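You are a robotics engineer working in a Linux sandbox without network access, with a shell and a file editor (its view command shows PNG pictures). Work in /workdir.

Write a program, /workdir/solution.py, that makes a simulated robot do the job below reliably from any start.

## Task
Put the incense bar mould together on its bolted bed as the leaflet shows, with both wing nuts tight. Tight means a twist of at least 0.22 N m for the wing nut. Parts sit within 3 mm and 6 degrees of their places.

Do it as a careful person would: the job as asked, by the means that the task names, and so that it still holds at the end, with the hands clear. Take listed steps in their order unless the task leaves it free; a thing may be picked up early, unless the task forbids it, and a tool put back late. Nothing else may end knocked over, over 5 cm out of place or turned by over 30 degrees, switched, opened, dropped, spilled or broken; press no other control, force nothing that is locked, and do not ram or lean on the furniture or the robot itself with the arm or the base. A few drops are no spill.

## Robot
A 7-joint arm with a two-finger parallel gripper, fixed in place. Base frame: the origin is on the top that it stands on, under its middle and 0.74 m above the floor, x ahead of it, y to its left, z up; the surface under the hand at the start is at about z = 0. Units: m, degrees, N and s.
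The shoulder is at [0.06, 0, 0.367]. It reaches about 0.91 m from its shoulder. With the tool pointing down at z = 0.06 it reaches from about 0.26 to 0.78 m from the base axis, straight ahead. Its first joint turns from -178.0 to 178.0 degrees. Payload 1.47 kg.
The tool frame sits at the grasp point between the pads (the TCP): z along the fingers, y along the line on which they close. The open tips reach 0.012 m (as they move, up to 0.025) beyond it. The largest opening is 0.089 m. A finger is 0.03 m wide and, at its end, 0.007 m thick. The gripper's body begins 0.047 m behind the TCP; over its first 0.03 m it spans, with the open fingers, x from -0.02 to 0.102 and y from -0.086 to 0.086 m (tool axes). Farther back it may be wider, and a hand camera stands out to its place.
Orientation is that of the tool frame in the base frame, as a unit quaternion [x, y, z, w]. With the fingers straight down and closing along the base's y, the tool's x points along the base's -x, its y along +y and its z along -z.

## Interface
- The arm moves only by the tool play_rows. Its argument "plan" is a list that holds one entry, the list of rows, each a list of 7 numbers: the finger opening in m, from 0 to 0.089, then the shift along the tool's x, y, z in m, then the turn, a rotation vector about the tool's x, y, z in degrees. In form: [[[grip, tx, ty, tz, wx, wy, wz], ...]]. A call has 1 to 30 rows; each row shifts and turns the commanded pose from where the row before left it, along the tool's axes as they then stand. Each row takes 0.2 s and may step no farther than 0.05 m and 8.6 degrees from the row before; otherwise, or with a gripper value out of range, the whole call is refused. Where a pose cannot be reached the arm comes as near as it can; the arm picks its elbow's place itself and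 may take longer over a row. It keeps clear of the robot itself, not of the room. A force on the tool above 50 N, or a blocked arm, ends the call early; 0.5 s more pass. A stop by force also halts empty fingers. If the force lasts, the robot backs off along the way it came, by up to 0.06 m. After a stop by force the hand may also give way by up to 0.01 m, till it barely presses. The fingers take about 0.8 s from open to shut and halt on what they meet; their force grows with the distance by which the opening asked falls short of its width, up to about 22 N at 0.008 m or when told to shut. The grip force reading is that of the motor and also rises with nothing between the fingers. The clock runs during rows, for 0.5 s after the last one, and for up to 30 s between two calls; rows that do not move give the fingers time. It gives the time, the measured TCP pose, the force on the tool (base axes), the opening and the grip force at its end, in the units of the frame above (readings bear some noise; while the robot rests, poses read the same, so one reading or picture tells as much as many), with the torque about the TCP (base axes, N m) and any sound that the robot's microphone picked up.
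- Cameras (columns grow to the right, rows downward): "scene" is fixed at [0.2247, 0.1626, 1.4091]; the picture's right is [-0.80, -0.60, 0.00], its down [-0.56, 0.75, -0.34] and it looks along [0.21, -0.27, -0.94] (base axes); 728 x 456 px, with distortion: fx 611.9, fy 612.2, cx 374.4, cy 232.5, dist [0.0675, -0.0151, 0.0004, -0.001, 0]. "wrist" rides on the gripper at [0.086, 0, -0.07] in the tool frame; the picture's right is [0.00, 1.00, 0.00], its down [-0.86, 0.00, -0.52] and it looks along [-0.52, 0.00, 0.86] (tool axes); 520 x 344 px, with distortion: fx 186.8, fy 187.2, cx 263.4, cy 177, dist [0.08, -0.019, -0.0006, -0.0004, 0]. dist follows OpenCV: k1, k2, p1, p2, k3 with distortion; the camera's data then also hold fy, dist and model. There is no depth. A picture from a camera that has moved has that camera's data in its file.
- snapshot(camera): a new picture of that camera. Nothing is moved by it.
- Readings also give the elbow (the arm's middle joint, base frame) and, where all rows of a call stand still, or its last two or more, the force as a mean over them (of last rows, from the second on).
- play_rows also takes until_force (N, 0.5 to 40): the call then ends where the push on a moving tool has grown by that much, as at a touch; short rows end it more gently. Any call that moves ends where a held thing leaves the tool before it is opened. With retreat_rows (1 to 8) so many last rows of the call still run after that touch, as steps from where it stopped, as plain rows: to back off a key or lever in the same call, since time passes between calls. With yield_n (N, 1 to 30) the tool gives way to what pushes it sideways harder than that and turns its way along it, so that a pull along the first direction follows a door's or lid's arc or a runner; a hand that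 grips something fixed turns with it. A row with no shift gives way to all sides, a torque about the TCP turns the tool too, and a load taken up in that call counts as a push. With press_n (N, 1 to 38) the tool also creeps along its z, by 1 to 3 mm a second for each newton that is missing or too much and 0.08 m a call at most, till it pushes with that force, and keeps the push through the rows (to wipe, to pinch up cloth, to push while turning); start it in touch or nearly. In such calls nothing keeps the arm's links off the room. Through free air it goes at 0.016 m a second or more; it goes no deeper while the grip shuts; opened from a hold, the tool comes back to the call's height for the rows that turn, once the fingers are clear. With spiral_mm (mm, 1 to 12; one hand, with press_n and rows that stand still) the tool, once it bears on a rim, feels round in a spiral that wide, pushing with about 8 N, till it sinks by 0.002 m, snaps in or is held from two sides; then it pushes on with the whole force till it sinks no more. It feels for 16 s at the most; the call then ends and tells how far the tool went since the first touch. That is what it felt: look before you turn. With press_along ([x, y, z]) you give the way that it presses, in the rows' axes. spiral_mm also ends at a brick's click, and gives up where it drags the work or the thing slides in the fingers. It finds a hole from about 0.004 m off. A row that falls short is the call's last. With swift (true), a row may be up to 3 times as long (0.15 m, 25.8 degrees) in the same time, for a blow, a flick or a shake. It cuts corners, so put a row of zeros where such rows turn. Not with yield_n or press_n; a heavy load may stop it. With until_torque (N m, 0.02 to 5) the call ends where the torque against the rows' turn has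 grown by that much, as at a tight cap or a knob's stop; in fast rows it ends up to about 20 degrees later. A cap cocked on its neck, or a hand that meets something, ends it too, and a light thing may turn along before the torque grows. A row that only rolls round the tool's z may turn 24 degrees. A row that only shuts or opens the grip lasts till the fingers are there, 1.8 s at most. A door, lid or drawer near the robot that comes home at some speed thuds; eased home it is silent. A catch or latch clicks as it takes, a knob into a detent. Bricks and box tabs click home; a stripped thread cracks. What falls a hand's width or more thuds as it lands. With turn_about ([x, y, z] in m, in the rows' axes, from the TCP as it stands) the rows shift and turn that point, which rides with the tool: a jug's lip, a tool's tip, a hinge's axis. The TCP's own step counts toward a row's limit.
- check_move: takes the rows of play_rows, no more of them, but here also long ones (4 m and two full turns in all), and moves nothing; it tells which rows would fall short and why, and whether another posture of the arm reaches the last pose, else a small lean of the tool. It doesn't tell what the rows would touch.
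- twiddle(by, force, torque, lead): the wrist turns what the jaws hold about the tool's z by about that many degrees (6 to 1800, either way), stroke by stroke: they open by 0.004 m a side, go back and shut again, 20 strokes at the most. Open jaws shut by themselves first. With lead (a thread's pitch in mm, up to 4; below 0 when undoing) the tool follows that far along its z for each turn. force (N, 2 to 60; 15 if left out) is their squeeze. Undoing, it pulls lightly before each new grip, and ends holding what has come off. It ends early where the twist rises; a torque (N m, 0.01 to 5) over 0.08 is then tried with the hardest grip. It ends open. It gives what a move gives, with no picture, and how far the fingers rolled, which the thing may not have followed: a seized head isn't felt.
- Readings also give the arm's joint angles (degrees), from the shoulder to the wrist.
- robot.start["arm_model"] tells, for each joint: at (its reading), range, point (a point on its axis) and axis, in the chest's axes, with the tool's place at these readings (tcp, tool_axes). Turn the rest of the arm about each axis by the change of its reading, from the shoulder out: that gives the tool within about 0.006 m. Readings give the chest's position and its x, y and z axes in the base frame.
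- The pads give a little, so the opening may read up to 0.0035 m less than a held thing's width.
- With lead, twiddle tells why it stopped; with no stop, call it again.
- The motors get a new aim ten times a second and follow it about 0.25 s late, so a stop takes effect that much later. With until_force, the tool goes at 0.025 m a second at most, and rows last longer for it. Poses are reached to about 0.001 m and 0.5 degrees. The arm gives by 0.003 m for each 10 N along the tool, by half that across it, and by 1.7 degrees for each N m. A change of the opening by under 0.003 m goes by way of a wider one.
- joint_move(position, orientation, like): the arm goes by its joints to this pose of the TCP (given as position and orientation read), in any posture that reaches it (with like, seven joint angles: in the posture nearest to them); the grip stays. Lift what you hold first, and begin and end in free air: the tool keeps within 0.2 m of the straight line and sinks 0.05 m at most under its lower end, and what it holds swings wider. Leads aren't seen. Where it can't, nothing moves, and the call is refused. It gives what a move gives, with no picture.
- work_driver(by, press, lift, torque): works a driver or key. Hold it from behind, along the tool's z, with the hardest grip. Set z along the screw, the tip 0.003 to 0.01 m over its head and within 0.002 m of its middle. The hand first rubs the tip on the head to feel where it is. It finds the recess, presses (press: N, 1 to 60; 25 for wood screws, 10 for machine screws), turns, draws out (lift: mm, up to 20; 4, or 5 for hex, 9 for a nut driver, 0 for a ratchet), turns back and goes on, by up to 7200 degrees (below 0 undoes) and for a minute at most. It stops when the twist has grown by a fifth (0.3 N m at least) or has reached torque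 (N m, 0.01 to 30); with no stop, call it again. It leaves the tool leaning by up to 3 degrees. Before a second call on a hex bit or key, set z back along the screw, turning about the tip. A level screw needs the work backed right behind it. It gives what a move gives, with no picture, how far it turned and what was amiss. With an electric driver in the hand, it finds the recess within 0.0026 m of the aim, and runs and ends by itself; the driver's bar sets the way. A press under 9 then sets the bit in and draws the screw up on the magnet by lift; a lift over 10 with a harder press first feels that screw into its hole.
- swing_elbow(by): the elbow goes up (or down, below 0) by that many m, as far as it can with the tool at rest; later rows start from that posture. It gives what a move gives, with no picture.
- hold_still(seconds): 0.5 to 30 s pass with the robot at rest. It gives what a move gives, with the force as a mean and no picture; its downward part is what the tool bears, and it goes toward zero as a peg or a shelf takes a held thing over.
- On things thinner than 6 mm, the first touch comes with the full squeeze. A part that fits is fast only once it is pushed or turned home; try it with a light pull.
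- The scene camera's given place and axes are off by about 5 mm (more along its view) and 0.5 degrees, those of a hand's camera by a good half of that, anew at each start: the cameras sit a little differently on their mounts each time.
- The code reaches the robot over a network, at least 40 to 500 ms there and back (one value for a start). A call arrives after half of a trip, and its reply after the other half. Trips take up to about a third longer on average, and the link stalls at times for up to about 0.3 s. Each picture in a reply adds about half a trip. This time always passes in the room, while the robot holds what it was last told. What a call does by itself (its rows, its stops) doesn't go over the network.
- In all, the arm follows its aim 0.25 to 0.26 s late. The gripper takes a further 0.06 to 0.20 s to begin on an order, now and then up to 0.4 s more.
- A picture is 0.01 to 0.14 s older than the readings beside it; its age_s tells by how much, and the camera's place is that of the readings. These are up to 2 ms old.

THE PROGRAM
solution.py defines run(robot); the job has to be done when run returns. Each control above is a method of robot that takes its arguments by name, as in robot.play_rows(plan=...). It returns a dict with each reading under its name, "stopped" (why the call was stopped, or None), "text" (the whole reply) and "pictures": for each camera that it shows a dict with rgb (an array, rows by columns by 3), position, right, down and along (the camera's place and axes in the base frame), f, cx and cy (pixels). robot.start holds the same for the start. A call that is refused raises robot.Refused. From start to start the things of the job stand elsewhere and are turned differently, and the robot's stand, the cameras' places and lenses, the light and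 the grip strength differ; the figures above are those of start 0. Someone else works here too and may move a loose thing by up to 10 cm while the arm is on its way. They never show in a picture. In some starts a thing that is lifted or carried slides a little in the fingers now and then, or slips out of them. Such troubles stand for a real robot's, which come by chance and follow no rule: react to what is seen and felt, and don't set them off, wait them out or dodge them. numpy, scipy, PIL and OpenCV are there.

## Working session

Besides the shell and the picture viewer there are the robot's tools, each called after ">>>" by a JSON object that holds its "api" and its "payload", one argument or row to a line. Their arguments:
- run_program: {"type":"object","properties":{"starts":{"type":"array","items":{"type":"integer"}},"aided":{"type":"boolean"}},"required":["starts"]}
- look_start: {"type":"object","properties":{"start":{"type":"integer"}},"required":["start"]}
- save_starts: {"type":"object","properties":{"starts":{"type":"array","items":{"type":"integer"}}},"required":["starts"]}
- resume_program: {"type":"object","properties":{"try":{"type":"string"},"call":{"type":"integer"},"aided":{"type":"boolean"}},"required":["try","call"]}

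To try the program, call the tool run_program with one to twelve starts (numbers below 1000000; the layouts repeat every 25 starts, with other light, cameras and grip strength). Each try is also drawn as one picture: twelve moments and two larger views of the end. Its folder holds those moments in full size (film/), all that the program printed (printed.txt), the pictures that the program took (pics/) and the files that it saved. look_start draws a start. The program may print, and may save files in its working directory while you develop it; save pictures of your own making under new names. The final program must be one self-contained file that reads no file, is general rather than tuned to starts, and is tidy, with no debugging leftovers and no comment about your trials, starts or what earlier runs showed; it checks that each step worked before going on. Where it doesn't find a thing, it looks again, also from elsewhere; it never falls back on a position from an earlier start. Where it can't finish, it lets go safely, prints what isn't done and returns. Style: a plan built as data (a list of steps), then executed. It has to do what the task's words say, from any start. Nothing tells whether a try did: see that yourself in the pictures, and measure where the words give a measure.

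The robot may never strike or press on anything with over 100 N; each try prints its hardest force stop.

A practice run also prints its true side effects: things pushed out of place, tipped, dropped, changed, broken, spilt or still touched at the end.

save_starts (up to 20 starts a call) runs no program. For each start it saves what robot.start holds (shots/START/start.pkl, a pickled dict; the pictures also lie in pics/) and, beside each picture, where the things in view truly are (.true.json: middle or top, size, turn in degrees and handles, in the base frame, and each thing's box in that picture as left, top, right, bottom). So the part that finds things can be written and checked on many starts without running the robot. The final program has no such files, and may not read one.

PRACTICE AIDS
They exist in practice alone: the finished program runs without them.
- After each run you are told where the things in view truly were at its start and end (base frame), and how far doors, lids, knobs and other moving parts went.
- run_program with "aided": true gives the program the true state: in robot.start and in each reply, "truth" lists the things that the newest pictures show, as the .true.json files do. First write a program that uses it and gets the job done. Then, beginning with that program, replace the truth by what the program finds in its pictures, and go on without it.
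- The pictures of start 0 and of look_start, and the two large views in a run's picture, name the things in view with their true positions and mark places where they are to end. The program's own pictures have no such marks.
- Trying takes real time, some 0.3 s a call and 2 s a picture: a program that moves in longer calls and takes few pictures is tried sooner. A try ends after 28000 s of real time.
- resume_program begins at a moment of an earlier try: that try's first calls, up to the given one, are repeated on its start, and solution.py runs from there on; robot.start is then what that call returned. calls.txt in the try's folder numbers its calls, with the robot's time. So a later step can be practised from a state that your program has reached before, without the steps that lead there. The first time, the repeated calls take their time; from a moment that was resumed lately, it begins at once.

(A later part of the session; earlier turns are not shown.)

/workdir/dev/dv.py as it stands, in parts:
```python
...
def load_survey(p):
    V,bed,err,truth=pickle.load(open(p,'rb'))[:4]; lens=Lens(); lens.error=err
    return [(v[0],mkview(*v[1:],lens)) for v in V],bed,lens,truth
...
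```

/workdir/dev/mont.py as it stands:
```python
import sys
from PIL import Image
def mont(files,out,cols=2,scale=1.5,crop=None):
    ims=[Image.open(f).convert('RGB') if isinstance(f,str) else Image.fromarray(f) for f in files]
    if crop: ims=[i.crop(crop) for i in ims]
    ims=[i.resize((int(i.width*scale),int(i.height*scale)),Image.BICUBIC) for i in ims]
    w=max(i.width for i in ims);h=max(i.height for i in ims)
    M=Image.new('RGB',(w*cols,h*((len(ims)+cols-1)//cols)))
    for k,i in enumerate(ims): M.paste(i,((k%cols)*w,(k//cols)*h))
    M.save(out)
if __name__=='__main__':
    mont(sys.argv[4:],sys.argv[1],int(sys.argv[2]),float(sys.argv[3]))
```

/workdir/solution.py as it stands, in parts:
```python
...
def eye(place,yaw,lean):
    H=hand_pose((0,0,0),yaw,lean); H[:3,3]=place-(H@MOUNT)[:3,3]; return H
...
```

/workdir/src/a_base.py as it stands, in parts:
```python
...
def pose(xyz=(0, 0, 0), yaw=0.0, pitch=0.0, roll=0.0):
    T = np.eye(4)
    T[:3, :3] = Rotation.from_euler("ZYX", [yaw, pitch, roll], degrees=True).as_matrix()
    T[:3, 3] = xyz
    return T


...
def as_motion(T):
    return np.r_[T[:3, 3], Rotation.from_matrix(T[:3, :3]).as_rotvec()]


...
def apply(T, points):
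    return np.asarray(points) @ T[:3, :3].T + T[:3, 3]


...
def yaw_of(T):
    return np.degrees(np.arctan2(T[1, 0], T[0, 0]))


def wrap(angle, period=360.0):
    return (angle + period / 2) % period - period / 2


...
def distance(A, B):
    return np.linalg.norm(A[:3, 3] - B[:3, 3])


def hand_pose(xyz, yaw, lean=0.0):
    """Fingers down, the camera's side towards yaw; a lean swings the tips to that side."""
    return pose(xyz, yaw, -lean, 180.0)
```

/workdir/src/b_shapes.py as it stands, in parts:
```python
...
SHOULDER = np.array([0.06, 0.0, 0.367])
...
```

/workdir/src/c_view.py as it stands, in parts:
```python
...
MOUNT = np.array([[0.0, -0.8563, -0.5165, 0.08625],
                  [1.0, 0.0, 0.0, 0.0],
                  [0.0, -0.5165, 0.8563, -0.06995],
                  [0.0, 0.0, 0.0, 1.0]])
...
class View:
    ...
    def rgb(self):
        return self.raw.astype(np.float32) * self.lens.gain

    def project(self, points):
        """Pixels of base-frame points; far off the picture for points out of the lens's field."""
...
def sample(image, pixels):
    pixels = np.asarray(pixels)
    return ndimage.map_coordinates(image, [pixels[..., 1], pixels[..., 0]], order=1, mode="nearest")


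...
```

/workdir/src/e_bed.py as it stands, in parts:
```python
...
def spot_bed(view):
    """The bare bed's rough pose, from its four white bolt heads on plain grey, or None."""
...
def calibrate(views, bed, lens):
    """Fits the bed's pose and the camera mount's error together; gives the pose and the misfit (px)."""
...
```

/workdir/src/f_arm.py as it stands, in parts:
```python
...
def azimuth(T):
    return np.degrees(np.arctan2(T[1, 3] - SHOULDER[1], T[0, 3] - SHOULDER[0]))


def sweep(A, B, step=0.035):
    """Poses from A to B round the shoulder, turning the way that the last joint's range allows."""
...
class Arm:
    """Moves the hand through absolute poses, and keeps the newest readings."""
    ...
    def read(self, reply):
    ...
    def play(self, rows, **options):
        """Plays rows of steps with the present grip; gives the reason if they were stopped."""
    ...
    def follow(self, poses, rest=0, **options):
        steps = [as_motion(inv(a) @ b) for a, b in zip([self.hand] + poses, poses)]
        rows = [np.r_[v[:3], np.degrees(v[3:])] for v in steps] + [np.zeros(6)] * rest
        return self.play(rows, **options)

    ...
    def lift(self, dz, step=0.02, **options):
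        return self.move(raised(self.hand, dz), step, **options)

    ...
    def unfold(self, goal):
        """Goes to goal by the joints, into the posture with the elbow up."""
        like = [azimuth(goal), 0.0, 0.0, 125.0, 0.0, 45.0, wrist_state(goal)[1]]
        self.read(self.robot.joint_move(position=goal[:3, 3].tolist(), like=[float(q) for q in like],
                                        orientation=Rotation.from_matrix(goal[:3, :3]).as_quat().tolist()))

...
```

```bash
cd /workdir && cat > dev/tail_survey.py <<'E'
import pickle
def gaze(target, height, yaw, lean):
    """The hand pose from which the camera, at this height, shows the target clear of the fingers."""
    hand = hand_pose((0, 0, 0), yaw, lean)
    ray = hand[:3, :3] @ [-0.3, 0, 1]
    hand[:3, 3] = target + ray * (height - target[2]) / ray[2] - (hand @ MOUNT)[:3, 3]
    return hand
def around(az,r): return np.r_[SHOULDER[:2]+r*np.array([np.cos(np.radians(az)),np.sin(np.radians(az))]),0]
def over(p,h):
    r=np.linalg.norm(p[:2]-SHOULDER[:2])
    return gaze(p,h,azimuth(pose(p)),np.interp(r,[.15,.35,.55,.8],[-5,15,20,35]))
def run(robot):
    A=Arm(robot); V=[]
    def look(tag):
        v=A.look(); V.append((tag,v.raw,v.given,v.focus,v.centre,v.dist,v.opening)); print(tag,A.joints,A.reply['stopped'] or '',file=log); return v
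    log=open('log.txt','w')
    A.lift(max(0,.38-A.hand[2,3]))
    bed=None
    for k,az in enumerate((-20,35,-45,60,10,-75,90)):
        H=over(around(az,.41),.48)
        if k==0: A.unfold(H); A.play([np.zeros(6)]*2)
        else: A.follow(sweep(A.hand,H),rest=1)
        guess=spot_bed(look('first'))
        if guess is None: continue
        A.follow(sweep(A.hand,over(guess[:3,3],.40)),rest=1)
        bed=spot_bed(look('survey'))
        if bed is not None and distance(bed,guess)<.02: break
        bed=None
    if bed is None:
        print('no bed'); pickle.dump((V,None,A.lens.error,robot.start.get('truth')),open('survey.pkl','wb')); return
    for x in (-.25,.28):
        A.follow(sweep(A.hand,over(apply(bed,[x,0,0]),.40)),rest=1); look('survey')
    az=azimuth(bed); cv=[]
    for yaw,z in [(-130,.24),(-45,.3),(45,.22),(130,.26)]:
        A.follow(sweep(A.hand,gaze(bed[:3,3],z,az+yaw,0)),rest=1); cv.append(look('cal'))
    bed,m=calibrate(cv,bed,A.lens); print('cal',k,bed[:3,3].round(4),round(yaw_of(bed),2),round(m,3),(as_motion(A.lens.error)*1000).round(1),(A.bias*1000).round(2)); log.close()
    pickle.dump((V,bed,A.lens.error,robot.start.get('truth')),open('survey.pkl','wb'))
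E
cat src/a_base.py src/b_shapes.py src/c_view.py src/e_bed.py src/f_arm.py dev/tail_survey.py > solution.py; python -c "import solution"
```

```text
(no output)
```

>>> {"api": "run_program", "payload": {
  "starts": [0,1,3,4,5,6,7,8,9,10,13,14],
  "aided": true
}}

```text
start 0: the program ran to its end; ended at 33 s after 18 calls; force stops 0; side effects: none; picture: runs/009_start0/film.png
truly, at the start (base frame, m): mould liner middle [0.211, -0.368, 0.017], turned 179.0 degrees; end comb middle [0.523, -0.052, 0.015], turned -18.0 degrees; end comb middle [0.2, -0.227, 0.015], turned 171.0 degrees; mould wall middle [0.693, -0.107, 0.023], turned -174.0 degrees; mould wall middle [0.696, -0.138, 0.023], turned -174.0 degrees; mould wall middle [0.7, -0.168, 0.023], turned -174.0 degrees; mould wall middle [0.703, -0.199, 0.023], turned -174.0 degrees; rammer middle [0.525, -0.338, 0.024], turned 169.0 degrees; rammer middle [0.712, -0.277, 0.032], turned -174.0 degrees; rammer middle [0.716, -0.316, 0.032], turned -174.0 degrees; press bar middle [0.126, -0.175, 0.006], turned 172.0 degrees; wing nut middle [0.395, -0.353, 0.011], turned -54.0 degrees; wing nut middle [0.29, -0.306, 0.011], turned -8.0 degrees
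truly, at the end (base frame, m): mould liner middle [0.211, -0.368, 0.017], turned 179.0 degrees; end comb middle [0.523, -0.052, 0.015], turned -18.0 degrees; end comb middle [0.2, -0.227, 0.015], turned 171.0 degrees; mould wall middle [0.693, -0.107, 0.023], turned -174.0 degrees; mould wall middle [0.696, -0.138, 0.023], turned -174.0 degrees; mould wall middle [0.7, -0.168, 0.023], turned -174.0 degrees; mould wall middle [0.703, -0.199, 0.023], turned -174.0 degrees; rammer middle [0.525, -0.338, 0.024], turned 169.0 degrees; rammer middle [0.712, -0.277, 0.032], turned -174.0 degrees; rammer middle [0.716, -0.316, 0.032], turned -174.0 degrees; press bar middle [0.126, -0.175, 0.006], turned 172.0 degrees; wing nut middle [0.395, -0.353, 0.011], turned -54.0 degrees; wing nut middle [0.29, -0.306, 0.011], turned -8.0 degrees; mould leaflet middle [0.435, -0.534, 0.133], turned 180.0 degrees; parts rack middle [0.704, -0.211, 0.009], turned -174.0 degrees; liner rest middle [0.211, -0.368, 0.007], turned 179.0 degrees
cal 0 [ 4.345e-01 -2.190e-01 -1.000e-04] 0.12 0.14 [ 1.5  3.1 -0.9 -2.   1.3  1.8] [-0.25  1.   -0.11]

start 1: the program ran to its end; ended at 38 s after 18 calls; force stops 0; side effects: none; picture: runs/009_start1/film.png
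truly, at the start (base frame, m): mould liner middle [0.096, -0.406, 0.017], turned 178.0 degrees; end comb middle [0.304, -0.105, 0.015], turned 61.0 degrees; end comb middle [0.135, -0.282, 0.015], turned 128.0 degrees; mould wall middle [0.595, -0.133, 0.023], turned 175.0 degrees; mould wall middle [0.592, -0.164, 0.023], turned 175.0 degrees; mould wall middle [0.59, -0.195, 0.023], turned 175.0 degrees; mould wall middle [0.587, -0.226, 0.023], turned 175.0 degrees; rammer middle [0.584, -0.264, 0.032], turned 175.0 degrees; rammer middle [0.581, -0.304, 0.032], turned 175.0 degrees; rammer middle [0.578, -0.344, 0.032], turned 175.0 degrees; press bar middle [0.042, -0.22, 0.006], turned 172.0 degrees; wing nut middle [0.338, -0.426, 0.011], turned -174.0 degrees; wing nut middle [0.321, -0.388, 0.011], turned -179.0 degrees; mould leaflet middle [0.335, -0.584, 0.133], turned 180.0 degrees
truly, at the end (base frame, m): mould liner middle [0.096, -0.406, 0.017], turned 178.0 degrees; end comb middle [0.304, -0.105, 0.015], turned 61.0 degrees; end comb middle [0.135, -0.282, 0.015], turned 128.0 degrees; mould wall middle [0.595, -0.133, 0.023], turned 175.0 degrees; mould wall middle [0.592, -0.164, 0.023], turned 175.0 degrees; mould wall middle [0.59, -0.195, 0.023], turned 175.0 degrees; mould wall middle [0.587, -0.226, 0.023], turned 175.0 degrees; rammer middle [0.584, -0.264, 0.032], turned 175.0 degrees; rammer middle [0.581, -0.304, 0.032], turned 175.0 degrees; rammer middle [0.578, -0.344, 0.032], turned 175.0 degrees; press bar middle [0.042, -0.22, 0.006], turned 172.0 degrees; wing nut middle [0.338, -0.426, 0.011], turned -174.0 degrees; wing nut middle [0.321, -0.388, 0.011], turned -179.0 degrees; parts rack middle [0.587, -0.238, 0.009],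 turned 175.0 degrees; mould leaflet middle [0.335, -0.584, 0.133], turned 180.0 degrees; liner rest middle [0.096, -0.406, 0.007], turned 178.0 degrees
truly, parts that move: brown mailer right inner wall turns from 90 (shut) to 0 (open) degrees: -0 at the start, -0 to -0 on the way, -0 at the end
cal 0 [ 3.343e-01 -2.700e-01  2.000e-04] -0.16 0.173 [ 0.6 -3.1  3.2 -0.5  0.6  6.7] [-0.7  -0.16 -0.17]

start 3: the program ran to its end; ended at 38 s after 18 calls; force stops 0; side effects: none; picture: runs/009_start3/film.png
truly, at the start (base frame, m): mould liner middle [0.214, -0.429, 0.017], turned -179.0 degrees; end comb middle [0.505, -0.418, 0.015], turned 66.0 degrees; end comb middle [0.457, -0.139, 0.015], turned 179.0 degrees; mould wall middle [0.677, -0.231, 0.023], turned -177.0 degrees; mould wall middle [0.678, -0.262, 0.023], turned -177.0 degrees; mould wall middle [0.68, -0.292, 0.023], turned -177.0 degrees; mould wall middle [0.681, -0.323, 0.023], turned -177.0 degrees; rammer middle [0.594, -0.102, 0.024], turned 144.0 degrees; rammer middle [0.685, -0.401, 0.032], turned -177.0 degrees; rammer middle [0.688, -0.441, 0.032], turned -177.0 degrees; press bar middle [0.116, -0.204, 0.006], turned -151.0 degrees; wing nut middle [0.371, -0.118, 0.011], turned -159.0 degrees
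truly, at the end (base frame, m): mould liner middle [0.214, -0.429, 0.017], turned -179.0 degrees; end comb middle [0.505, -0.418, 0.015], turned 66.0 degrees; end comb middle [0.457, -0.139, 0.015], turned 179.0 degrees; mould wall middle [0.677, -0.231, 0.023], turned -177.0 degrees; mould wall middle [0.678, -0.262, 0.023], turned -177.0 degrees; mould wall middle [0.68, -0.292, 0.023], turned -177.0 degrees; mould wall middle [0.681, -0.323, 0.023], turned -177.0 degrees; rammer middle [0.594, -0.102, 0.024], turned 144.0 degrees; rammer middle [0.685, -0.401, 0.032], turned -177.0 degrees; rammer middle [0.688, -0.441, 0.032], turned -177.0 degrees; press bar middle [0.116, -0.204, 0.006], turned -151.0 degrees; wing nut middle [0.371, -0.118, 0.011], turned -159.0 degrees; wing nut middle [0.205, -0.366, 0.011], turned 19.0 degrees; mould leaflet middle [0.419, -0.577, 0.133], turned 179.0 degrees; parts rack middle [0.682, -0.335, 0.009], turned -177.0 degrees; liner rest middle [0.214, -0.429, 0.007], turned -179.0 degrees
cal 0 [ 4.347e-01 -2.696e-01 -2.000e-04] -0.13 0.119 [-0.7  1.9 -1.6  0.3  3.7 -0.5] [-0.46  0.33 -0.18]

start 4: the program ran to its end; ended at 31 s after 18 calls; force stops 0; side effects: none; picture: runs/009_start4/film.png
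truly, at the start (base frame, m): mould liner middle [0.223, -0.394, 0.017], turned -168.0 degrees; end comb middle [0.478, -0.403, 0.015], turned -11.0 degrees; end comb middle [0.551, -0.126, 0.015], turned -15.0 degrees; mould wall middle [0.715, -0.133, 0.023], turned -173.0 degrees; mould wall middle [0.719, -0.164, 0.023], turned -173.0 degrees; mould wall middle [0.723, -0.195, 0.023], turned -173.0 degrees; mould wall middle [0.727, -0.225, 0.023], turned -173.0 degrees; rammer middle [0.732, -0.263, 0.032], turned -173.0 degrees; rammer middle [0.737, -0.303, 0.032], turned -173.0 degrees; rammer middle [0.743, -0.342, 0.032], turned -173.0 degrees; press bar middle [0.212, -0.156, 0.006], turned -175.0 degrees; wing nut middle [0.457, -0.148, 0.011], turned -19.0 degrees; wing nut middle [0.433, -0.064, 0.011], turned 99.0 degrees
truly, at the end (base frame, m): mould liner middle [0.223, -0.394, 0.017], turned -168.0 degrees; end comb middle [0.478, -0.403, 0.015], turned -11.0 degrees; end comb middle [0.551, -0.126, 0.015], turned -15.0 degrees; mould wall middle [0.715, -0.133, 0.023], turned -173.0 degrees; mould wall middle [0.719, -0.164, 0.023], turned -173.0 degrees; mould wall middle [0.723, -0.195, 0.023], turned -173.0 degrees; mould wall middle [0.727, -0.225, 0.023], turned -173.0 degrees; rammer middle [0.732, -0.263, 0.032], turned -173.0 degrees; rammer middle [0.737, -0.303, 0.032], turned -173.0 degrees; rammer middle [0.743, -0.342, 0.032], turned -173.0 degrees; press bar middle [0.212, -0.156, 0.006], turned -175.0 degrees; wing nut middle [0.457, -0.148, 0.011], turned -19.0 degrees; wing nut middle [0.433, -0.064, 0.011], turned 99.0 degrees; parts rack middle [0.729, -0.237, 0.009], turned -173.0 degrees; mould leaflet middle [0.485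, -0.584, 0.133], turned 180.0 degrees
cal 0 [ 0.4843 -0.2695  0.    ] 0.29 0.125 [ 2.1  1.6  1.2 -0.9  4.6  2.1] [-0.75  0.43 -0.14]

start 5: the program ran to its end; ended at 34 s after 18 calls; force stops 0; side effects: none; picture: runs/009_start5/film.png
truly, at the start (base frame, m): mould liner middle [0.165, -0.375, 0.017], turned 180.0 degrees; end comb middle [0.449, -0.101, 0.015], turned 69.0 degrees; end comb middle [0.221, -0.138, 0.015], turned 179.0 degrees; mould wall middle [0.635, -0.075, 0.023], turned 176.0 degrees; mould wall middle [0.633, -0.106, 0.023], turned 176.0 degrees; mould wall middle [0.631, -0.137, 0.023], turned 176.0 degrees; mould wall middle [0.629, -0.168, 0.023], turned 176.0 degrees; rammer middle [0.626, -0.206, 0.032], turned 176.0 degrees; rammer middle [0.624, -0.246, 0.032], turned 176.0 degrees; rammer middle [0.621, -0.286, 0.032], turned 176.0 degrees; press bar middle [0.064, -0.259, 0.006], turned -154.0 degrees; wing nut middle [0.36, -0.069, 0.011], turned 148.0 degrees; wing nut middle [0.54, -0.359, 0.011], turned 153.0 degrees; parts rack middle [0.628, -0.18, 0.009], turned 176.0 degrees
truly, at the end (base frame, m): mould liner middle [0.165, -0.375, 0.017], turned 180.0 degrees; end comb middle [0.449, -0.101, 0.015], turned 69.0 degrees; end comb middle [0.221, -0.138, 0.015], turned 179.0 degrees; mould wall middle [0.635, -0.075, 0.023], turned 176.0 degrees; mould wall middle [0.633, -0.106, 0.023], turned 176.0 degrees; mould wall middle [0.631, -0.137, 0.023], turned 176.0 degrees; mould wall middle [0.629, -0.168, 0.023], turned 176.0 degrees; rammer middle [0.626, -0.206, 0.032], turned 176.0 degrees; rammer middle [0.624, -0.246, 0.032], turned 176.0 degrees; rammer middle [0.621,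 -0.286, 0.032], turned 176.0 degrees; press bar middle [0.064, -0.259, 0.006], turned -154.0 degrees; wing nut middle [0.36, -0.069, 0.011], turned 148.0 degrees; wing nut middle [0.54, -0.359, 0.011], turned 153.0 degrees; parts rack middle [0.628, -0.18, 0.009], turned 176.0 degrees; mould leaflet middle [0.385, -0.534, 0.133], turned 180.0 degrees; liner rest middle [0.165, -0.375, 0.007], turned 180.0 degrees
truly, parts that move: brown mailer right inner wall turns from 90 (shut) to 0 (open) degrees: -0 at the start, -0 to -0 on the way, -0 at the end
cal 0 [ 0.384 -0.22  -0.   ] -0.19 0.158 [-0.3  2.8  0.6 -0.  -0.7  4.9] [-0.93 -0.05 -0.17]

start 6: the program ran to its end; ended at 39 s after 20 calls; force stops 0; side effects: none; picture: runs/009_start6/film.png
truly, at the start (base frame, m): mould liner middle [0.418, 0.172, 0.017], turned -94.0 degrees; end comb middle [0.264, 0.193, 0.015], turned -69.0 degrees; end comb middle [0.398, 0.334, 0.015], turned -101.0 degrees; mould wall middle [0.163, 0.664, 0.023], turned -93.0 degrees; mould wall middle [0.194, 0.662, 0.023], turned -93.0 degrees; mould wall middle [0.225, 0.66, 0.023], turned -93.0 degrees; mould wall middle [0.256, 0.658, 0.023], turned -93.0 degrees; rammer middle [0.294, 0.656, 0.032], turned -93.0 degrees; rammer middle [0.334, 0.654, 0.032], turned -93.0 degrees; rammer middle [0.374, 0.651, 0.032], turned -93.0 degrees; press bar middle [0.282, 0.072, 0.006], turned -74.0 degrees; wing nut middle [0.432, 0.404, 0.011], turned 87.0 degrees; wing nut middle [0.113, 0.339, 0.011], turned -172.0 degrees; mould leaflet middle [0.575, 0.384, 0.133], turned -92.0 degrees
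truly, at the end (base frame, m): mould liner middle [0.418, 0.172, 0.017], turned -94.0 degrees; end comb middle [0.264, 0.193, 0.015], turned -69.0 degrees; end comb middle [0.398, 0.334, 0.015], turned -101.0 degrees; mould wall middle [0.163, 0.664, 0.023], turned -93.0 degrees; mould wall middle [0.194, 0.662, 0.023], turned -93.0 degrees; mould wall middle [0.225, 0.66, 0.023], turned -93.0 degrees; mould wall middle [0.256, 0.658, 0.023], turned -93.0 degrees; rammer middle [0.294, 0.656, 0.032], turned -93.0 degrees; rammer middle [0.334, 0.654, 0.032], turned -93.0 degrees; rammer middle [0.374, 0.651, 0.032], turned -93.0 degrees; press bar middle [0.282, 0.072, 0.006], turned -74.0 degrees; wing nut middle [0.432, 0.404, 0.011], turned 87.0 degrees; wing nut middle [0.113, 0.339, 0.011], turned -172.0 degrees; mould leaflet middle [0.575, 0.384, 0.133], turned -92.0 degrees; liner rest middle [0.418, 0.172, 0.007], turned -94.0 degrees; parts rack middle [0.268, 0.657, 0.009], turned -93.0 degrees
cal 1 [2.700e-01 3.848e-01 1.000e-04] 89.99 0.134 [ 1.1 -2.9  1.8 -0.6  3.4  2.1] [ 0.64 -0.6  -0.17]

start 7: the program ran to its end; ended at 35 s after 18 calls; force stops 0; side effects: none; picture: runs/009_start7/film.png
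truly, at the start (base frame, m): mould liner middle [0.065, -0.425, 0.017], turned 180.0 degrees; end comb middle [0.075, -0.336, 0.015], turned -154.0 degrees; end comb middle [0.22, -0.08, 0.015], turned 157.0 degrees; mould wall middle [0.575, -0.234, 0.023], turned 180.0 degrees; mould wall middle [0.575, -0.265, 0.023], turned 180.0 degrees; mould wall middle [0.575, -0.296, 0.023], turned 180.0 degrees; mould wall middle [0.575, -0.327, 0.023], turned 180.0 degrees; rammer middle [0.575, -0.365, 0.032], turned 180.0 degrees; rammer middle [0.575, -0.405, 0.032], turned 180.0 degrees; rammer middle [0.575, -0.445, 0.032], turned 180.0 degrees; press bar middle [-0.034, -0.207, 0.006], turned 153.0 degrees; wing nut middle [-0.001, -0.511, 0.011], turned 81.0 degrees; wing nut middle [0.253, -0.391, 0.011], turned -103.0 degrees; mould leaflet middle [0.285, -0.584, 0.133], turned 180.0 degrees; parts rack middle [0.575, -0.339, 0.009], turned 180.0 degrees
truly, at the end (base frame, m): mould liner middle [0.065, -0.425, 0.017], turned 180.0 degrees; end comb middle [0.075, -0.336, 0.015], turned -154.0 degrees; end comb middle [0.22, -0.08, 0.015], turned 157.0 degrees; mould wall middle [0.575, -0.234, 0.023], turned 180.0 degrees; mould wall middle [0.575, -0.265, 0.023], turned 180.0 degrees; mould wall middle [0.575, -0.296, 0.023], turned 180.0 degrees; mould wall middle [0.575, -0.327, 0.023], turned 180.0 degrees; rammer middle [0.575, -0.365, 0.032], turned 180.0 degrees; rammer middle [0.575, -0.405, 0.032], turned 180.0 degrees; rammer middle [0.575, -0.445, 0.032], turned 180.0 degrees; press bar middle [-0.034, -0.207, 0.006], turned 153.0 degrees; wing nut middle [-0.001, -0.511, 0.011], turned 81.0 degrees; wing nut middle [0.253, -0.391, 0.011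], turned -103.0 degrees; mould leaflet middle [0.285, -0.584, 0.133], turned 180.0 degrees; liner rest middle [0.065, -0.425, 0.007], turned 180.0 degrees; parts rack middle [0.575, -0.339, 0.009], turned 180.0 degrees
truly, parts that move: brown mailer right inner wall turns from 90 (shut) to 0 (open) degrees: -0 at the start, -0 to -0 on the way, -0 at the end
cal 0 [ 2.846e-01 -2.694e-01 -1.000e-04] 0.03 0.185 [ 1.9 -0.8 -3.8 -1.5  2.9  3.8] [-0.32  0.53 -0.09]

start 8: the program ran to its end; ended at 33 s after 18 calls; force stops 0; side effects: none; picture: runs/009_start8/film.png
truly, at the start (base frame, m): mould liner middle [0.151, -0.425, 0.017], turned -175.0 degrees; end comb middle [0.511, -0.124, 0.015], turned -153.0 degrees; end comb middle [0.345, -0.422, 0.015], turned -102.0 degrees; mould wall middle [0.641, -0.215, 0.023], turned 175.0 degrees; mould wall middle [0.639, -0.246, 0.023], turned 175.0 degrees; mould wall middle [0.636, -0.277, 0.023], turned 175.0 degrees; mould wall middle [0.633, -0.308, 0.023], turned 175.0 degrees; rammer middle [0.63, -0.346, 0.032], turned 175.0 degrees; rammer middle [0.627, -0.385, 0.032], turned 175.0 degrees; rammer middle [0.623, -0.425, 0.032], turned 175.0 degrees; press bar middle [0.13, -0.313, 0.006], turned 68.0 degrees; wing nut middle [0.237, -0.294, 0.011], turned 111.0 degrees; wing nut middle [0.216, -0.158, 0.011], turned 156.0 degrees; parts rack middle [0.632, -0.32, 0.009], turned 175.0 degrees
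truly, at the end (base frame, m): mould liner middle [0.151, -0.425, 0.017], turned -175.0 degrees; end comb middle [0.511, -0.124, 0.015], turned -153.0 degrees; end comb middle [0.345, -0.422, 0.015], turned -102.0 degrees; mould wall middle [0.641, -0.215, 0.023], turned 175.0 degrees; mould wall middle [0.639, -0.246, 0.023], turned 175.0 degrees; mould wall middle [0.636, -0.277, 0.023], turned 175.0 degrees; mould wall middle [0.633, -0.308, 0.023], turned 175.0 degrees; rammer middle [0.63, -0.346, 0.032], turned 175.0 degrees; rammer middle [0.627, -0.385, 0.032], turned 175.0 degrees; rammer middle [0.623, -0.425, 0.032], turned 175.0 degrees; press bar middle [0.13, -0.313, 0.006], turned 68.0 degrees; wing nut middle [0.237, -0.294, 0.011], turned 111.0 degrees; wing nut middle [0.216, -0.158, 0.011], turned 156.0 degrees; parts rack middle [0.632, -0.32, 0.009], turned 175.0 degrees; mould leaflet middle [0.353, -0.579, 0.133], turned -179.0 degrees; liner rest middle [0.151, -0.425, 0.007], turned -175.0 degrees
truly, parts that move: brown mailer right inner wall turns from 90 (shut) to 0 (open) degrees: -0 at the start, -0 to -0 on the way, -0 at the end
cal 0 [ 3.850e-01 -2.694e-01 -1.000e-04] 0.12 0.159 [ 0.  -0.1 -2.7  1.4  1.3 -0.9] [ 0.12  0.61 -0.12]

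start 9: the program ran to its end; ended at 32 s after 18 calls; force stops 0; side effects: none; picture: runs/009_start9/film.png
truly, at the start (base frame, m): mould liner middle [0.417, -0.184, 0.017], turned -135.0 degrees; end comb middle [0.334, 0.16, 0.015], turned -131.0 degrees; end comb middle [0.32, -0.032, 0.015], turned -104.0 degrees; mould wall middle [0.537, 0.361, 0.023], turned -133.0 degrees; mould wall middle [0.56, 0.34, 0.023], turned -133.0 degrees; mould wall middle [0.583, 0.319, 0.023], turned -133.0 degrees; mould wall middle [0.606, 0.298, 0.023], turned -133.0 degrees; rammer middle [0.573, 0.0, 0.024], turned 59.0 degrees; rammer middle [0.663, 0.246, 0.032], turned -133.0 degrees; rammer middle [0.693, 0.218, 0.032], turned -133.0 degrees; press bar middle [0.245, -0.127, 0.006], turned -141.0 degrees; wing nut middle [0.387, -0.121, 0.011], turned -80.0 degrees; wing nut middle [0.275, 0.039, 0.011], turned -56.0 degrees
truly, at the end (base frame, m): mould liner middle [0.417, -0.184, 0.017], turned -135.0 degrees; end comb middle [0.334, 0.16, 0.015], turned -131.0 degrees; end comb middle [0.32, -0.032, 0.015], turned -104.0 degrees; mould wall middle [0.537, 0.361, 0.023], turned -133.0 degrees; mould wall middle [0.56, 0.34, 0.023], turned -133.0 degrees; mould wall middle [0.583, 0.319, 0.023], turned -133.0 degrees; mould wall middle [0.606, 0.298, 0.023], turned -133.0 degrees; rammer middle [0.573, 0.0, 0.024], turned 59.0 degrees; rammer middle [0.663, 0.246, 0.032], turned -133.0 degrees; rammer middle [0.693, 0.218, 0.032], turned -133.0 degrees; press bar middle [0.245, -0.127, 0.006], turned -141.0 degrees; wing nut middle [0.387, -0.121, 0.011], turned -80.0 degrees; wing nut middle [0.275, 0.039, 0.011], turned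 -56.0 degrees; mould leaflet middle [0.681, -0.135, 0.133], turned -136.0 degrees; parts rack middle [0.615, 0.29, 0.009], turned -133.0 degrees; liner rest middle [0.417, -0.184, 0.007], turned -135.0 degrees
cal 0 [ 0.4632  0.0818 -0.    ] 44.95 0.145 [-0.2  0.3 -1.5 -3.6 -3.5  0.7] [ 0.16  0.57 -0.08]

start 10: the program ran to its end; ended at 37 s after 18 calls; force stops 0; side effects: none; picture: runs/009_start10/film.png
truly, at the start (base frame, m): mould liner middle [0.363, -0.231, 0.017], turned -139.0 degrees; end comb middle [0.276, 0.141, 0.015], turned 21.0 degrees; end comb middle [0.272, -0.133, 0.015], turned 11.0 degrees; mould wall middle [0.553, 0.32, 0.023], turned -137.0 degrees; mould wall middle [0.574, 0.297, 0.023], turned -137.0 degrees; mould wall middle [0.595, 0.275, 0.023], turned -137.0 degrees; mould wall middle [0.616, 0.252, 0.023], turned -137.0 degrees; rammer middle [0.642, 0.224, 0.032], turned -137.0 degrees; rammer middle [0.67, 0.195, 0.032], turned -137.0 degrees; rammer middle [0.511, -0.081, 0.024], turned -151.0 degrees; press bar middle [0.195, -0.032, 0.006], turned -147.0 degrees; wing nut middle [0.6, 0.035, 0.011], turned -21.0 degrees; wing nut middle [0.269, 0.05, 0.011], turned -162.0 degrees; parts rack middle [0.625, 0.243, 0.009], turned -137.0 degrees; mould leaflet middle [0.65, -0.164, 0.133], turned -135.0 degrees; liner rest middle [0.363, -0.231, 0.007], turned -139.0 degrees
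truly, at the end (base frame, m): mould liner middle [0.363, -0.231, 0.017], turned -139.0 degrees; end comb middle [0.276, 0.141, 0.015], turned 21.0 degrees; end comb middle [0.272, -0.133, 0.015], turned 11.0 degrees; mould wall middle [0.553, 0.32, 0.023], turned -137.0 degrees; mould wall middle [0.574, 0.297, 0.023], turned -137.0 degrees; mould wall middle [0.595, 0.275, 0.023], turned -137.0 degrees; mould wall middle [0.616, 0.252, 0.023], turned -137.0 degrees; rammer middle [0.642, 0.224, 0.032], turned -137.0 degrees; rammer middle [0.67, 0.195, 0.032], turned -137.0 degrees; rammer middle [0.511, -0.081, 0.024], turned -151.0 degrees; press bar middle [0.195, -0.032, 0.006], turned -147.0 degrees; wing nut middle [0.6, 0.035, 0.011], turned -21.0 degrees; wing nut middle [0.269, 0.05, 0.011], turned -162.0 degrees; mould leaflet middle [0.65, -0.164, 0.133], turned -135.0 degrees; parts rack middle [0.625, 0.243, 0.009], turned -137.0 degrees; liner rest middle [0.363, -0.231, 0.007], turned -139.0 degrees
truly, parts that move: brown mailer right inner wall turns from 90 (shut) to 0 (open) degrees: -0 at the start, -0 to -0 on the way, -0 at the end
cal 0 [ 4.272e-01  4.630e-02 -1.000e-04] 44.84 0.133 [-1.1  0.8  0.8 -2.1  0.8  5.3] [-0.59  0.1  -0.25]

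start 13: the program ran to its end; ended at 42 s after 18 calls; force stops 0; side effects: none; picture: runs/009_start13/film.png
truly, at the start (base frame, m): mould liner middle [0.147, -0.414, 0.017], turned 179.0 degrees; end comb middle [0.201, -0.127, 0.015], turned 27.0 degrees; end comb middle [0.37, -0.12, 0.015], turned -56.0 degrees; mould wall middle [0.606, -0.11, 0.023], turned 169.0 degrees; mould wall middle [0.6, -0.14, 0.023], turned 169.0 degrees; mould wall middle [0.594, -0.171, 0.023], turned 169.0 degrees; mould wall middle [0.588, -0.201, 0.023], turned 169.0 degrees; rammer middle [0.452, -0.121, 0.024], turned 106.0 degrees; rammer middle [0.66, -0.464, 0.024], turned -157.0 degrees; rammer middle [0.355, -0.384, 0.024], turned 173.0 degrees; press bar middle [0.089, -0.178, 0.006], turned -167.0 degrees; wing nut middle [0.162, -0.326, 0.011], turned -82.0 degrees; wing nut middle [0.356, -0.443, 0.011], turned -131.0 degrees; parts rack middle [0.586, -0.213, 0.009], turned 169.0 degrees
truly, at the end (base frame, m): mould liner middle [0.147, -0.414, 0.017], turned 179.0 degrees; end comb middle [0.201, -0.127, 0.015], turned 27.0 degrees; end comb middle [0.37, -0.12, 0.015], turned -56.0 degrees; mould wall middle [0.606, -0.11, 0.023], turned 169.0 degrees; mould wall middle [0.6, -0.14, 0.023], turned 169.0 degrees; mould wall middle [0.594, -0.171, 0.023], turned 169.0 degrees; mould wall middle [0.588, -0.201, 0.023], turned 169.0 degrees; rammer middle [0.452, -0.121, 0.024], turned 106.0 degrees; rammer middle [0.66, -0.464, 0.024], turned -157.0 degrees; rammer middle [0.355, -0.384, 0.024], turned 173.0 degrees; press bar middle [0.089, -0.178, 0.006], turned -167.0 degrees; wing nut middle [0.162, -0.326, 0.011],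 turned -82.0 degrees; wing nut middle [0.356, -0.443, 0.011], turned -131.0 degrees; liner rest middle [0.147, -0.414, 0.007], turned 179.0 degrees; parts rack middle [0.586, -0.213, 0.009], turned 169.0 degrees; mould leaflet middle [0.335, -0.584, 0.133], turned 180.0 degrees
truly, parts that move: brown mailer right inner wall turns from 90 (shut) to 0 (open) degrees: -0 at the start, -0 to -0 on the way, -0 at the end
cal 0 [ 3.340e-01 -2.699e-01 -1.000e-04] -0.1 0.167 [ 1.6  0.5 -1.1 -7.5  3.  -0.2] [-0.98 -0.14 -0.12]

start 14: the program ran to its end; ended at 33 s after 18 calls; force stops 0; side effects: none; picture: runs/009_start14/film.png
truly, at the start (base frame, m): mould liner middle [0.218, -0.375, 0.017], turned 157.0 degrees; end comb middle [0.418, -0.102, 0.015], turned 18.0 degrees; end comb middle [0.193, -0.165, 0.015], turned -161.0 degrees; mould wall middle [0.634, -0.22, 0.023], turned -180.0 degrees; mould wall middle [0.634, -0.251, 0.023], turned -180.0 degrees; mould wall middle [0.635, -0.282, 0.023], turned -180.0 degrees; mould wall middle [0.635, -0.313, 0.023], turned -180.0 degrees; rammer middle [0.599, -0.092, 0.024], turned -11.0 degrees; rammer middle [0.635, -0.391, 0.032], turned -180.0 degrees; rammer middle [0.635, -0.431, 0.032], turned -180.0 degrees; press bar middle [0.038, -0.199, 0.006], turned 171.0 degrees; wing nut middle [0.299, -0.094, 0.011], turned -49.0 degrees; wing nut middle [0.043, -0.362, 0.011], turned 45.0 degrees; parts rack middle [0.635, -0.325, 0.009], turned -180.0 degrees; mould leaflet middle [0.372, -0.581, 0.133], turned 180.0 degrees
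truly, at the end (base frame, m): mould liner middle [0.218, -0.375, 0.017], turned 157.0 degrees; end comb middle [0.418, -0.102, 0.015], turned 18.0 degrees; end comb middle [0.193, -0.165, 0.015], turned -161.0 degrees; mould wall middle [0.634, -0.22, 0.023], turned -180.0 degrees; mould wall middle [0.634, -0.251, 0.023], turned -180.0 degrees; mould wall middle [0.635, -0.282, 0.023], turned -180.0 degrees; mould wall middle [0.635, -0.313, 0.023], turned -180.0 degrees; rammer middle [0.599, -0.092, 0.024], turned -11.0 degrees; rammer middle [0.635, -0.391, 0.032], turned -180.0 degrees; rammer middle [0.635, -0.431, 0.032], turned -180.0 degrees; press bar middle [0.038, -0.199, 0.006], turned 171.0 degrees; wing nut middle [0.299, -0.094, 0.011], turned -49.0 degrees; wing nut middle [0.043, -0.362, 0.011], turned 45.0 degrees; liner rest middle [0.218, -0.375, 0.007], turned 157.0 degrees; mould leaflet middle [0.372, -0.581, 0.133], turned 180.0 degrees; parts rack middle [0.635, -0.325, 0.009], turned -180.0 degrees
truly, parts that move: brown mailer right inner wall turns from 90 (shut) to 0 (open) degrees: -0 at the start, -0 to -0 on the way, -0 at the end
cal 0 [ 3.841e-01 -2.699e-01 -1.000e-04] -0.01 0.149 [ 1.5  1.5 -4.  -4.2 -3.7  1.7] [-0.94 -0.03 -0.24]
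```

```bash
cd /workdir && cat runs/009_start1/log.txt runs/009_start7/log.txt && cat > dev/t10.py <<'E'
exec(open('/workdir/dev/dv.py').read())
for p in sorted(glob.glob('/workdir/runs/009_*/survey.pkl')):
    V,bed,lens,truth=load_survey(p); out=[]
    for sel in (['cal'],['cal','survey','first']):
        lens.error=np.eye(4)
        b,m=calibrate([v for t,v in V if t in sel],bed,lens); out.append('%.2f %.3f %s'%(wrap(yaw_of(b),45),m,(as_motion(lens.error)*1000).round(1)))
    print(p.split('/')[-2],*out,sep=' | ')
E
python dev/t10.py
```

```text
first [-18.5 -39.1  -1.2 145.7  -1.   57.    0.9] 
survey [-35.  -41.2  -9.3 159.5  -8.9  45.8   7. ] 
survey [-51.  -57.4 -27.5 158.1 -26.6  70.7  24.4] 
survey [ -3.   -3.2 -22.6 133.9  -3.3  25.4   2.3] 
cal [-15.8   2.  -26.6 145.    1.8  32.9 130.6] 
cal [-15.   -8.1 -29.6 142.   -5.3  45.6  48.6] 
cal [-11.3   1.8 -34.8 149.6   2.2  28.7 -48.7] 
cal [ -11.    -2.7  -34.4  144.6   -2.1   37.5 -129.7] 
first [-18.8 -39.3  -0.9 146.   -1.   56.6   0.8] 
survey [-39.3 -49.  -10.1 162.4 -10.4  52.    8.1] 
survey [-53.  -61.4 -33.3 158.  -32.8  74.   30.7] 
survey [  5.6  -9.6 -33.  137.3 -10.3  29.8   7.5] 
cal [-20.3  -4.  -28.2 150.9  -3.1  32.5 133.8] 
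cal [-11.2 -18.2 -38.9 148.7 -15.7  46.6  56.9] 
cal [ 10.   -8.8 -64.8 155.5 -16.4  29.7 -35.5] 
cal [  20.4  -24.3  -73.3  149.2  -34.9   43.5 -105.3] 
009_start0 | 0.12 0.140 [ 1.5  3.1 -0.8 -2.   1.3  1.8] | -0.02 0.161 [ 2.4  3.1 -1.  -2.3 -3.   2.9]
009_start1 | -0.16 0.173 [ 0.6 -3.   3.  -0.5  0.5  6.8] | 0.02 0.158 [ 0.5 -3.3  3.2 -1.7  1.9  3.5]
009_start10 | -0.17 0.133 [-1.1  0.8  0.9 -2.1  0.8  5.3] | 0.00 0.156 [-1.2  1.1  0.5 -2.1  2.   2.2]
009_start13 | -0.10 0.167 [ 1.6  0.5 -1.1 -7.5  3.  -0.2] | -0.03 0.174 [ 1.9  0.5 -0.3 -5.7  2.3 -2. ]
009_start14 | -0.01 0.149 [ 1.5  1.4 -3.8 -4.2 -3.7  1.7] | 0.01 0.169 [ 2.1  2.3 -3.8 -0.6 -6.   0.2]
009_start3 | -0.13 0.119 [-0.7  1.8 -1.5  0.3  3.7 -0.5] | -0.03 0.177 [-0.1  1.7 -1.3  0.4  1.5 -3.3]
009_start4 | 0.29 0.125 [ 2.1  1.6  1.1 -0.9  4.6  2.1] | 0.01 0.125 [2.5 1.8 1.3 0.1 1.8 6.1]
009_start5 | -0.19 0.158 [-0.3  2.8  0.7 -0.  -0.8  5. ] | 0.00 0.153 [-0.1  2.4  0.9 -1.2 -0.6  1.9]
009_start6 | -0.01 0.134 [ 1.1 -2.8  1.7 -0.6  3.4  2.1] | 0.04 0.152 [ 0.7 -2.5  1.8  0.7  5.   1.9]
009_start7 | 0.03 0.185 [ 1.9 -0.8 -3.7 -1.5  2.9  3.8] | -0.00 0.146 [ 2.1 -0.7 -3.3 -0.2  2.5  3.6]
009_start8 | 0.12 0.159 [ 0.  -0.1 -2.7  1.4  1.3 -0.9] | 0.03 0.145 [ 0.5  0.4 -2.2  4.7 -0.9 -0.2]
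009_start9 | -0.05 0.145 [-0.2  0.2 -1.4 -3.6 -3.5  0.7] | -0.02 0.144 [-0.4  1.1 -1.3 -0.2 -2.5  0.2]
```

```bash
cd /workdir && cat > dev/t11.py <<'E'
exec(open('/workdir/dev/dv.py').read())
def things(s):
    import re
    T={}
    for k in (s%25,s%25+25):
        for f in glob.glob(f'/workdir/shots/{k}/pics/*.true.json'):
            for t in json.load(open(f))['things']: T[(t['name'],tuple(t['centre']))]=t
    return list(T.values())
if __name__=='__main__':
  ims=[]
  for p in sorted(glob.glob('/workdir/runs/009_*/survey.pkl')):
    s=int(p.split('start')[1].split('/')[0])
    V,bed,lens,truth=load_survey(p)
    sv=[v for t,v in V if t=='survey']
    pts=apply(bed,[(x,y,0) for x in np.arange(-.2,.2,.01) for y in np.arange(-.2,.2,.01)])
    px=sv[0].project(pts); g=np.median(np.stack([sample(sv[0].rgb[...,c],px) for c in range(3)],1),0); lens.gain=(100/g).astype(np.float32)
    out={}
    for t in things(s):
        off={'mould liner':0,'end comb':0,'mould wall':0,'rammer':0,'press bar':0,'wing nut':.006}.get(t['name'])
        if off is None: continue
        P=np.array([*t['centre'][:2],t['foot_top_z'][1] if t['name']!='wing nut' else .011])+[0,off,0]
        v=min(sv,key=lambda v:np.linalg.norm(v.project(P)-[260,130])); u=v.project(P)
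        out[t['name'].split()[-1]]=[int(sample(v.rgb[...,c],u[None])[0]) for c in range(3)]
    print(s,g.round(),out)
    ims+= [np.clip(v.rgb,0,255).astype(np.uint8) for v in sv]
  mont(ims[:12],'/tmp/m.png',3,1.2)
E
python dev/t11.py
```

```text
0 [ 94.  98. 101.] {'liner': [215, 208, 195], 'comb': [88, 116, 161], 'wall': [216, 208, 197], 'rammer': [159, 123, 82], 'bar': [155, 69, 63], 'nut': [233, 206, 128]}
1 [103. 102.  99.] {'liner': [174, 168, 158], 'comb': [77, 99, 140], 'wall': [172, 167, 163], 'rammer': [120, 92, 61], 'bar': [141, 67, 62], 'nut': [196, 167, 106]}
10 [93. 94. 94.] {'liner': [184, 180, 171], 'comb': [80, 103, 145], 'wall': [174, 170, 165], 'rammer': [152, 120, 80], 'bar': [130, 59, 54], 'nut': [170, 151, 95]}
13 [124. 122. 117.] {'liner': [193, 190, 182], 'comb': [71, 93, 132], 'wall': [204, 206, 207], 'rammer': [164, 130, 91], 'bar': [131, 68, 63], 'nut': [144, 121, 69]}
14 [125. 124. 121.] {'liner': [198, 194, 187], 'comb': [84, 104, 141], 'wall': [183, 176, 168], 'rammer': [170, 133, 89], 'bar': [136, 61, 55], 'nut': [177, 161, 99]}
3 [122. 123. 119.] {'liner': [204, 201, 193], 'comb': [78, 98, 135], 'wall': [150, 144, 137], 'rammer': [148, 116, 75], 'bar': [146, 68, 61], 'nut': [183, 176, 119]}
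4 [107. 119. 127.] {'liner': [189, 181, 169], 'comb': [64, 88, 127], 'wall': [201, 188, 176], 'rammer': [149, 115, 76], 'bar': [132, 63, 57], 'nut': [181, 153, 100]}
5 [125. 131. 135.] {'liner': [190, 184, 179], 'comb': [76, 98, 134], 'wall': [176, 167, 161], 'rammer': [145, 114, 79], 'bar': [152, 75, 68], 'nut': [155, 132, 75]}
6 [137. 133. 122.] {'liner': [174, 172, 169], 'comb': [56, 78, 115], 'wall': [156, 153, 152], 'rammer': [142, 111, 74], 'bar': [136, 63, 57], 'nut': [153, 146, 111]}
7 [146. 136. 124.] {'liner': [171, 166, 158], 'comb': [63, 86, 126], 'wall': [162, 159, 155], 'rammer': [149, 116, 76], 'bar': [127, 62, 56], 'nut': [138, 116, 69]}
8 [122. 123. 126.] {'liner': [185, 178, 169], 'comb': [56, 80, 121], 'wall': [143, 137, 130], 'rammer': [144, 112, 74], 'bar': [148, 77, 72], 'nut': [161, 149, 98]}
9 [107. 107. 108.] {'liner': [205, 199, 189], 'comb': [94, 117, 159], 'wall': [193, 188, 181], 'rammer': [157, 123, 84], 'bar': [164, 78, 72], 'nut': [178, 162, 102]}
```

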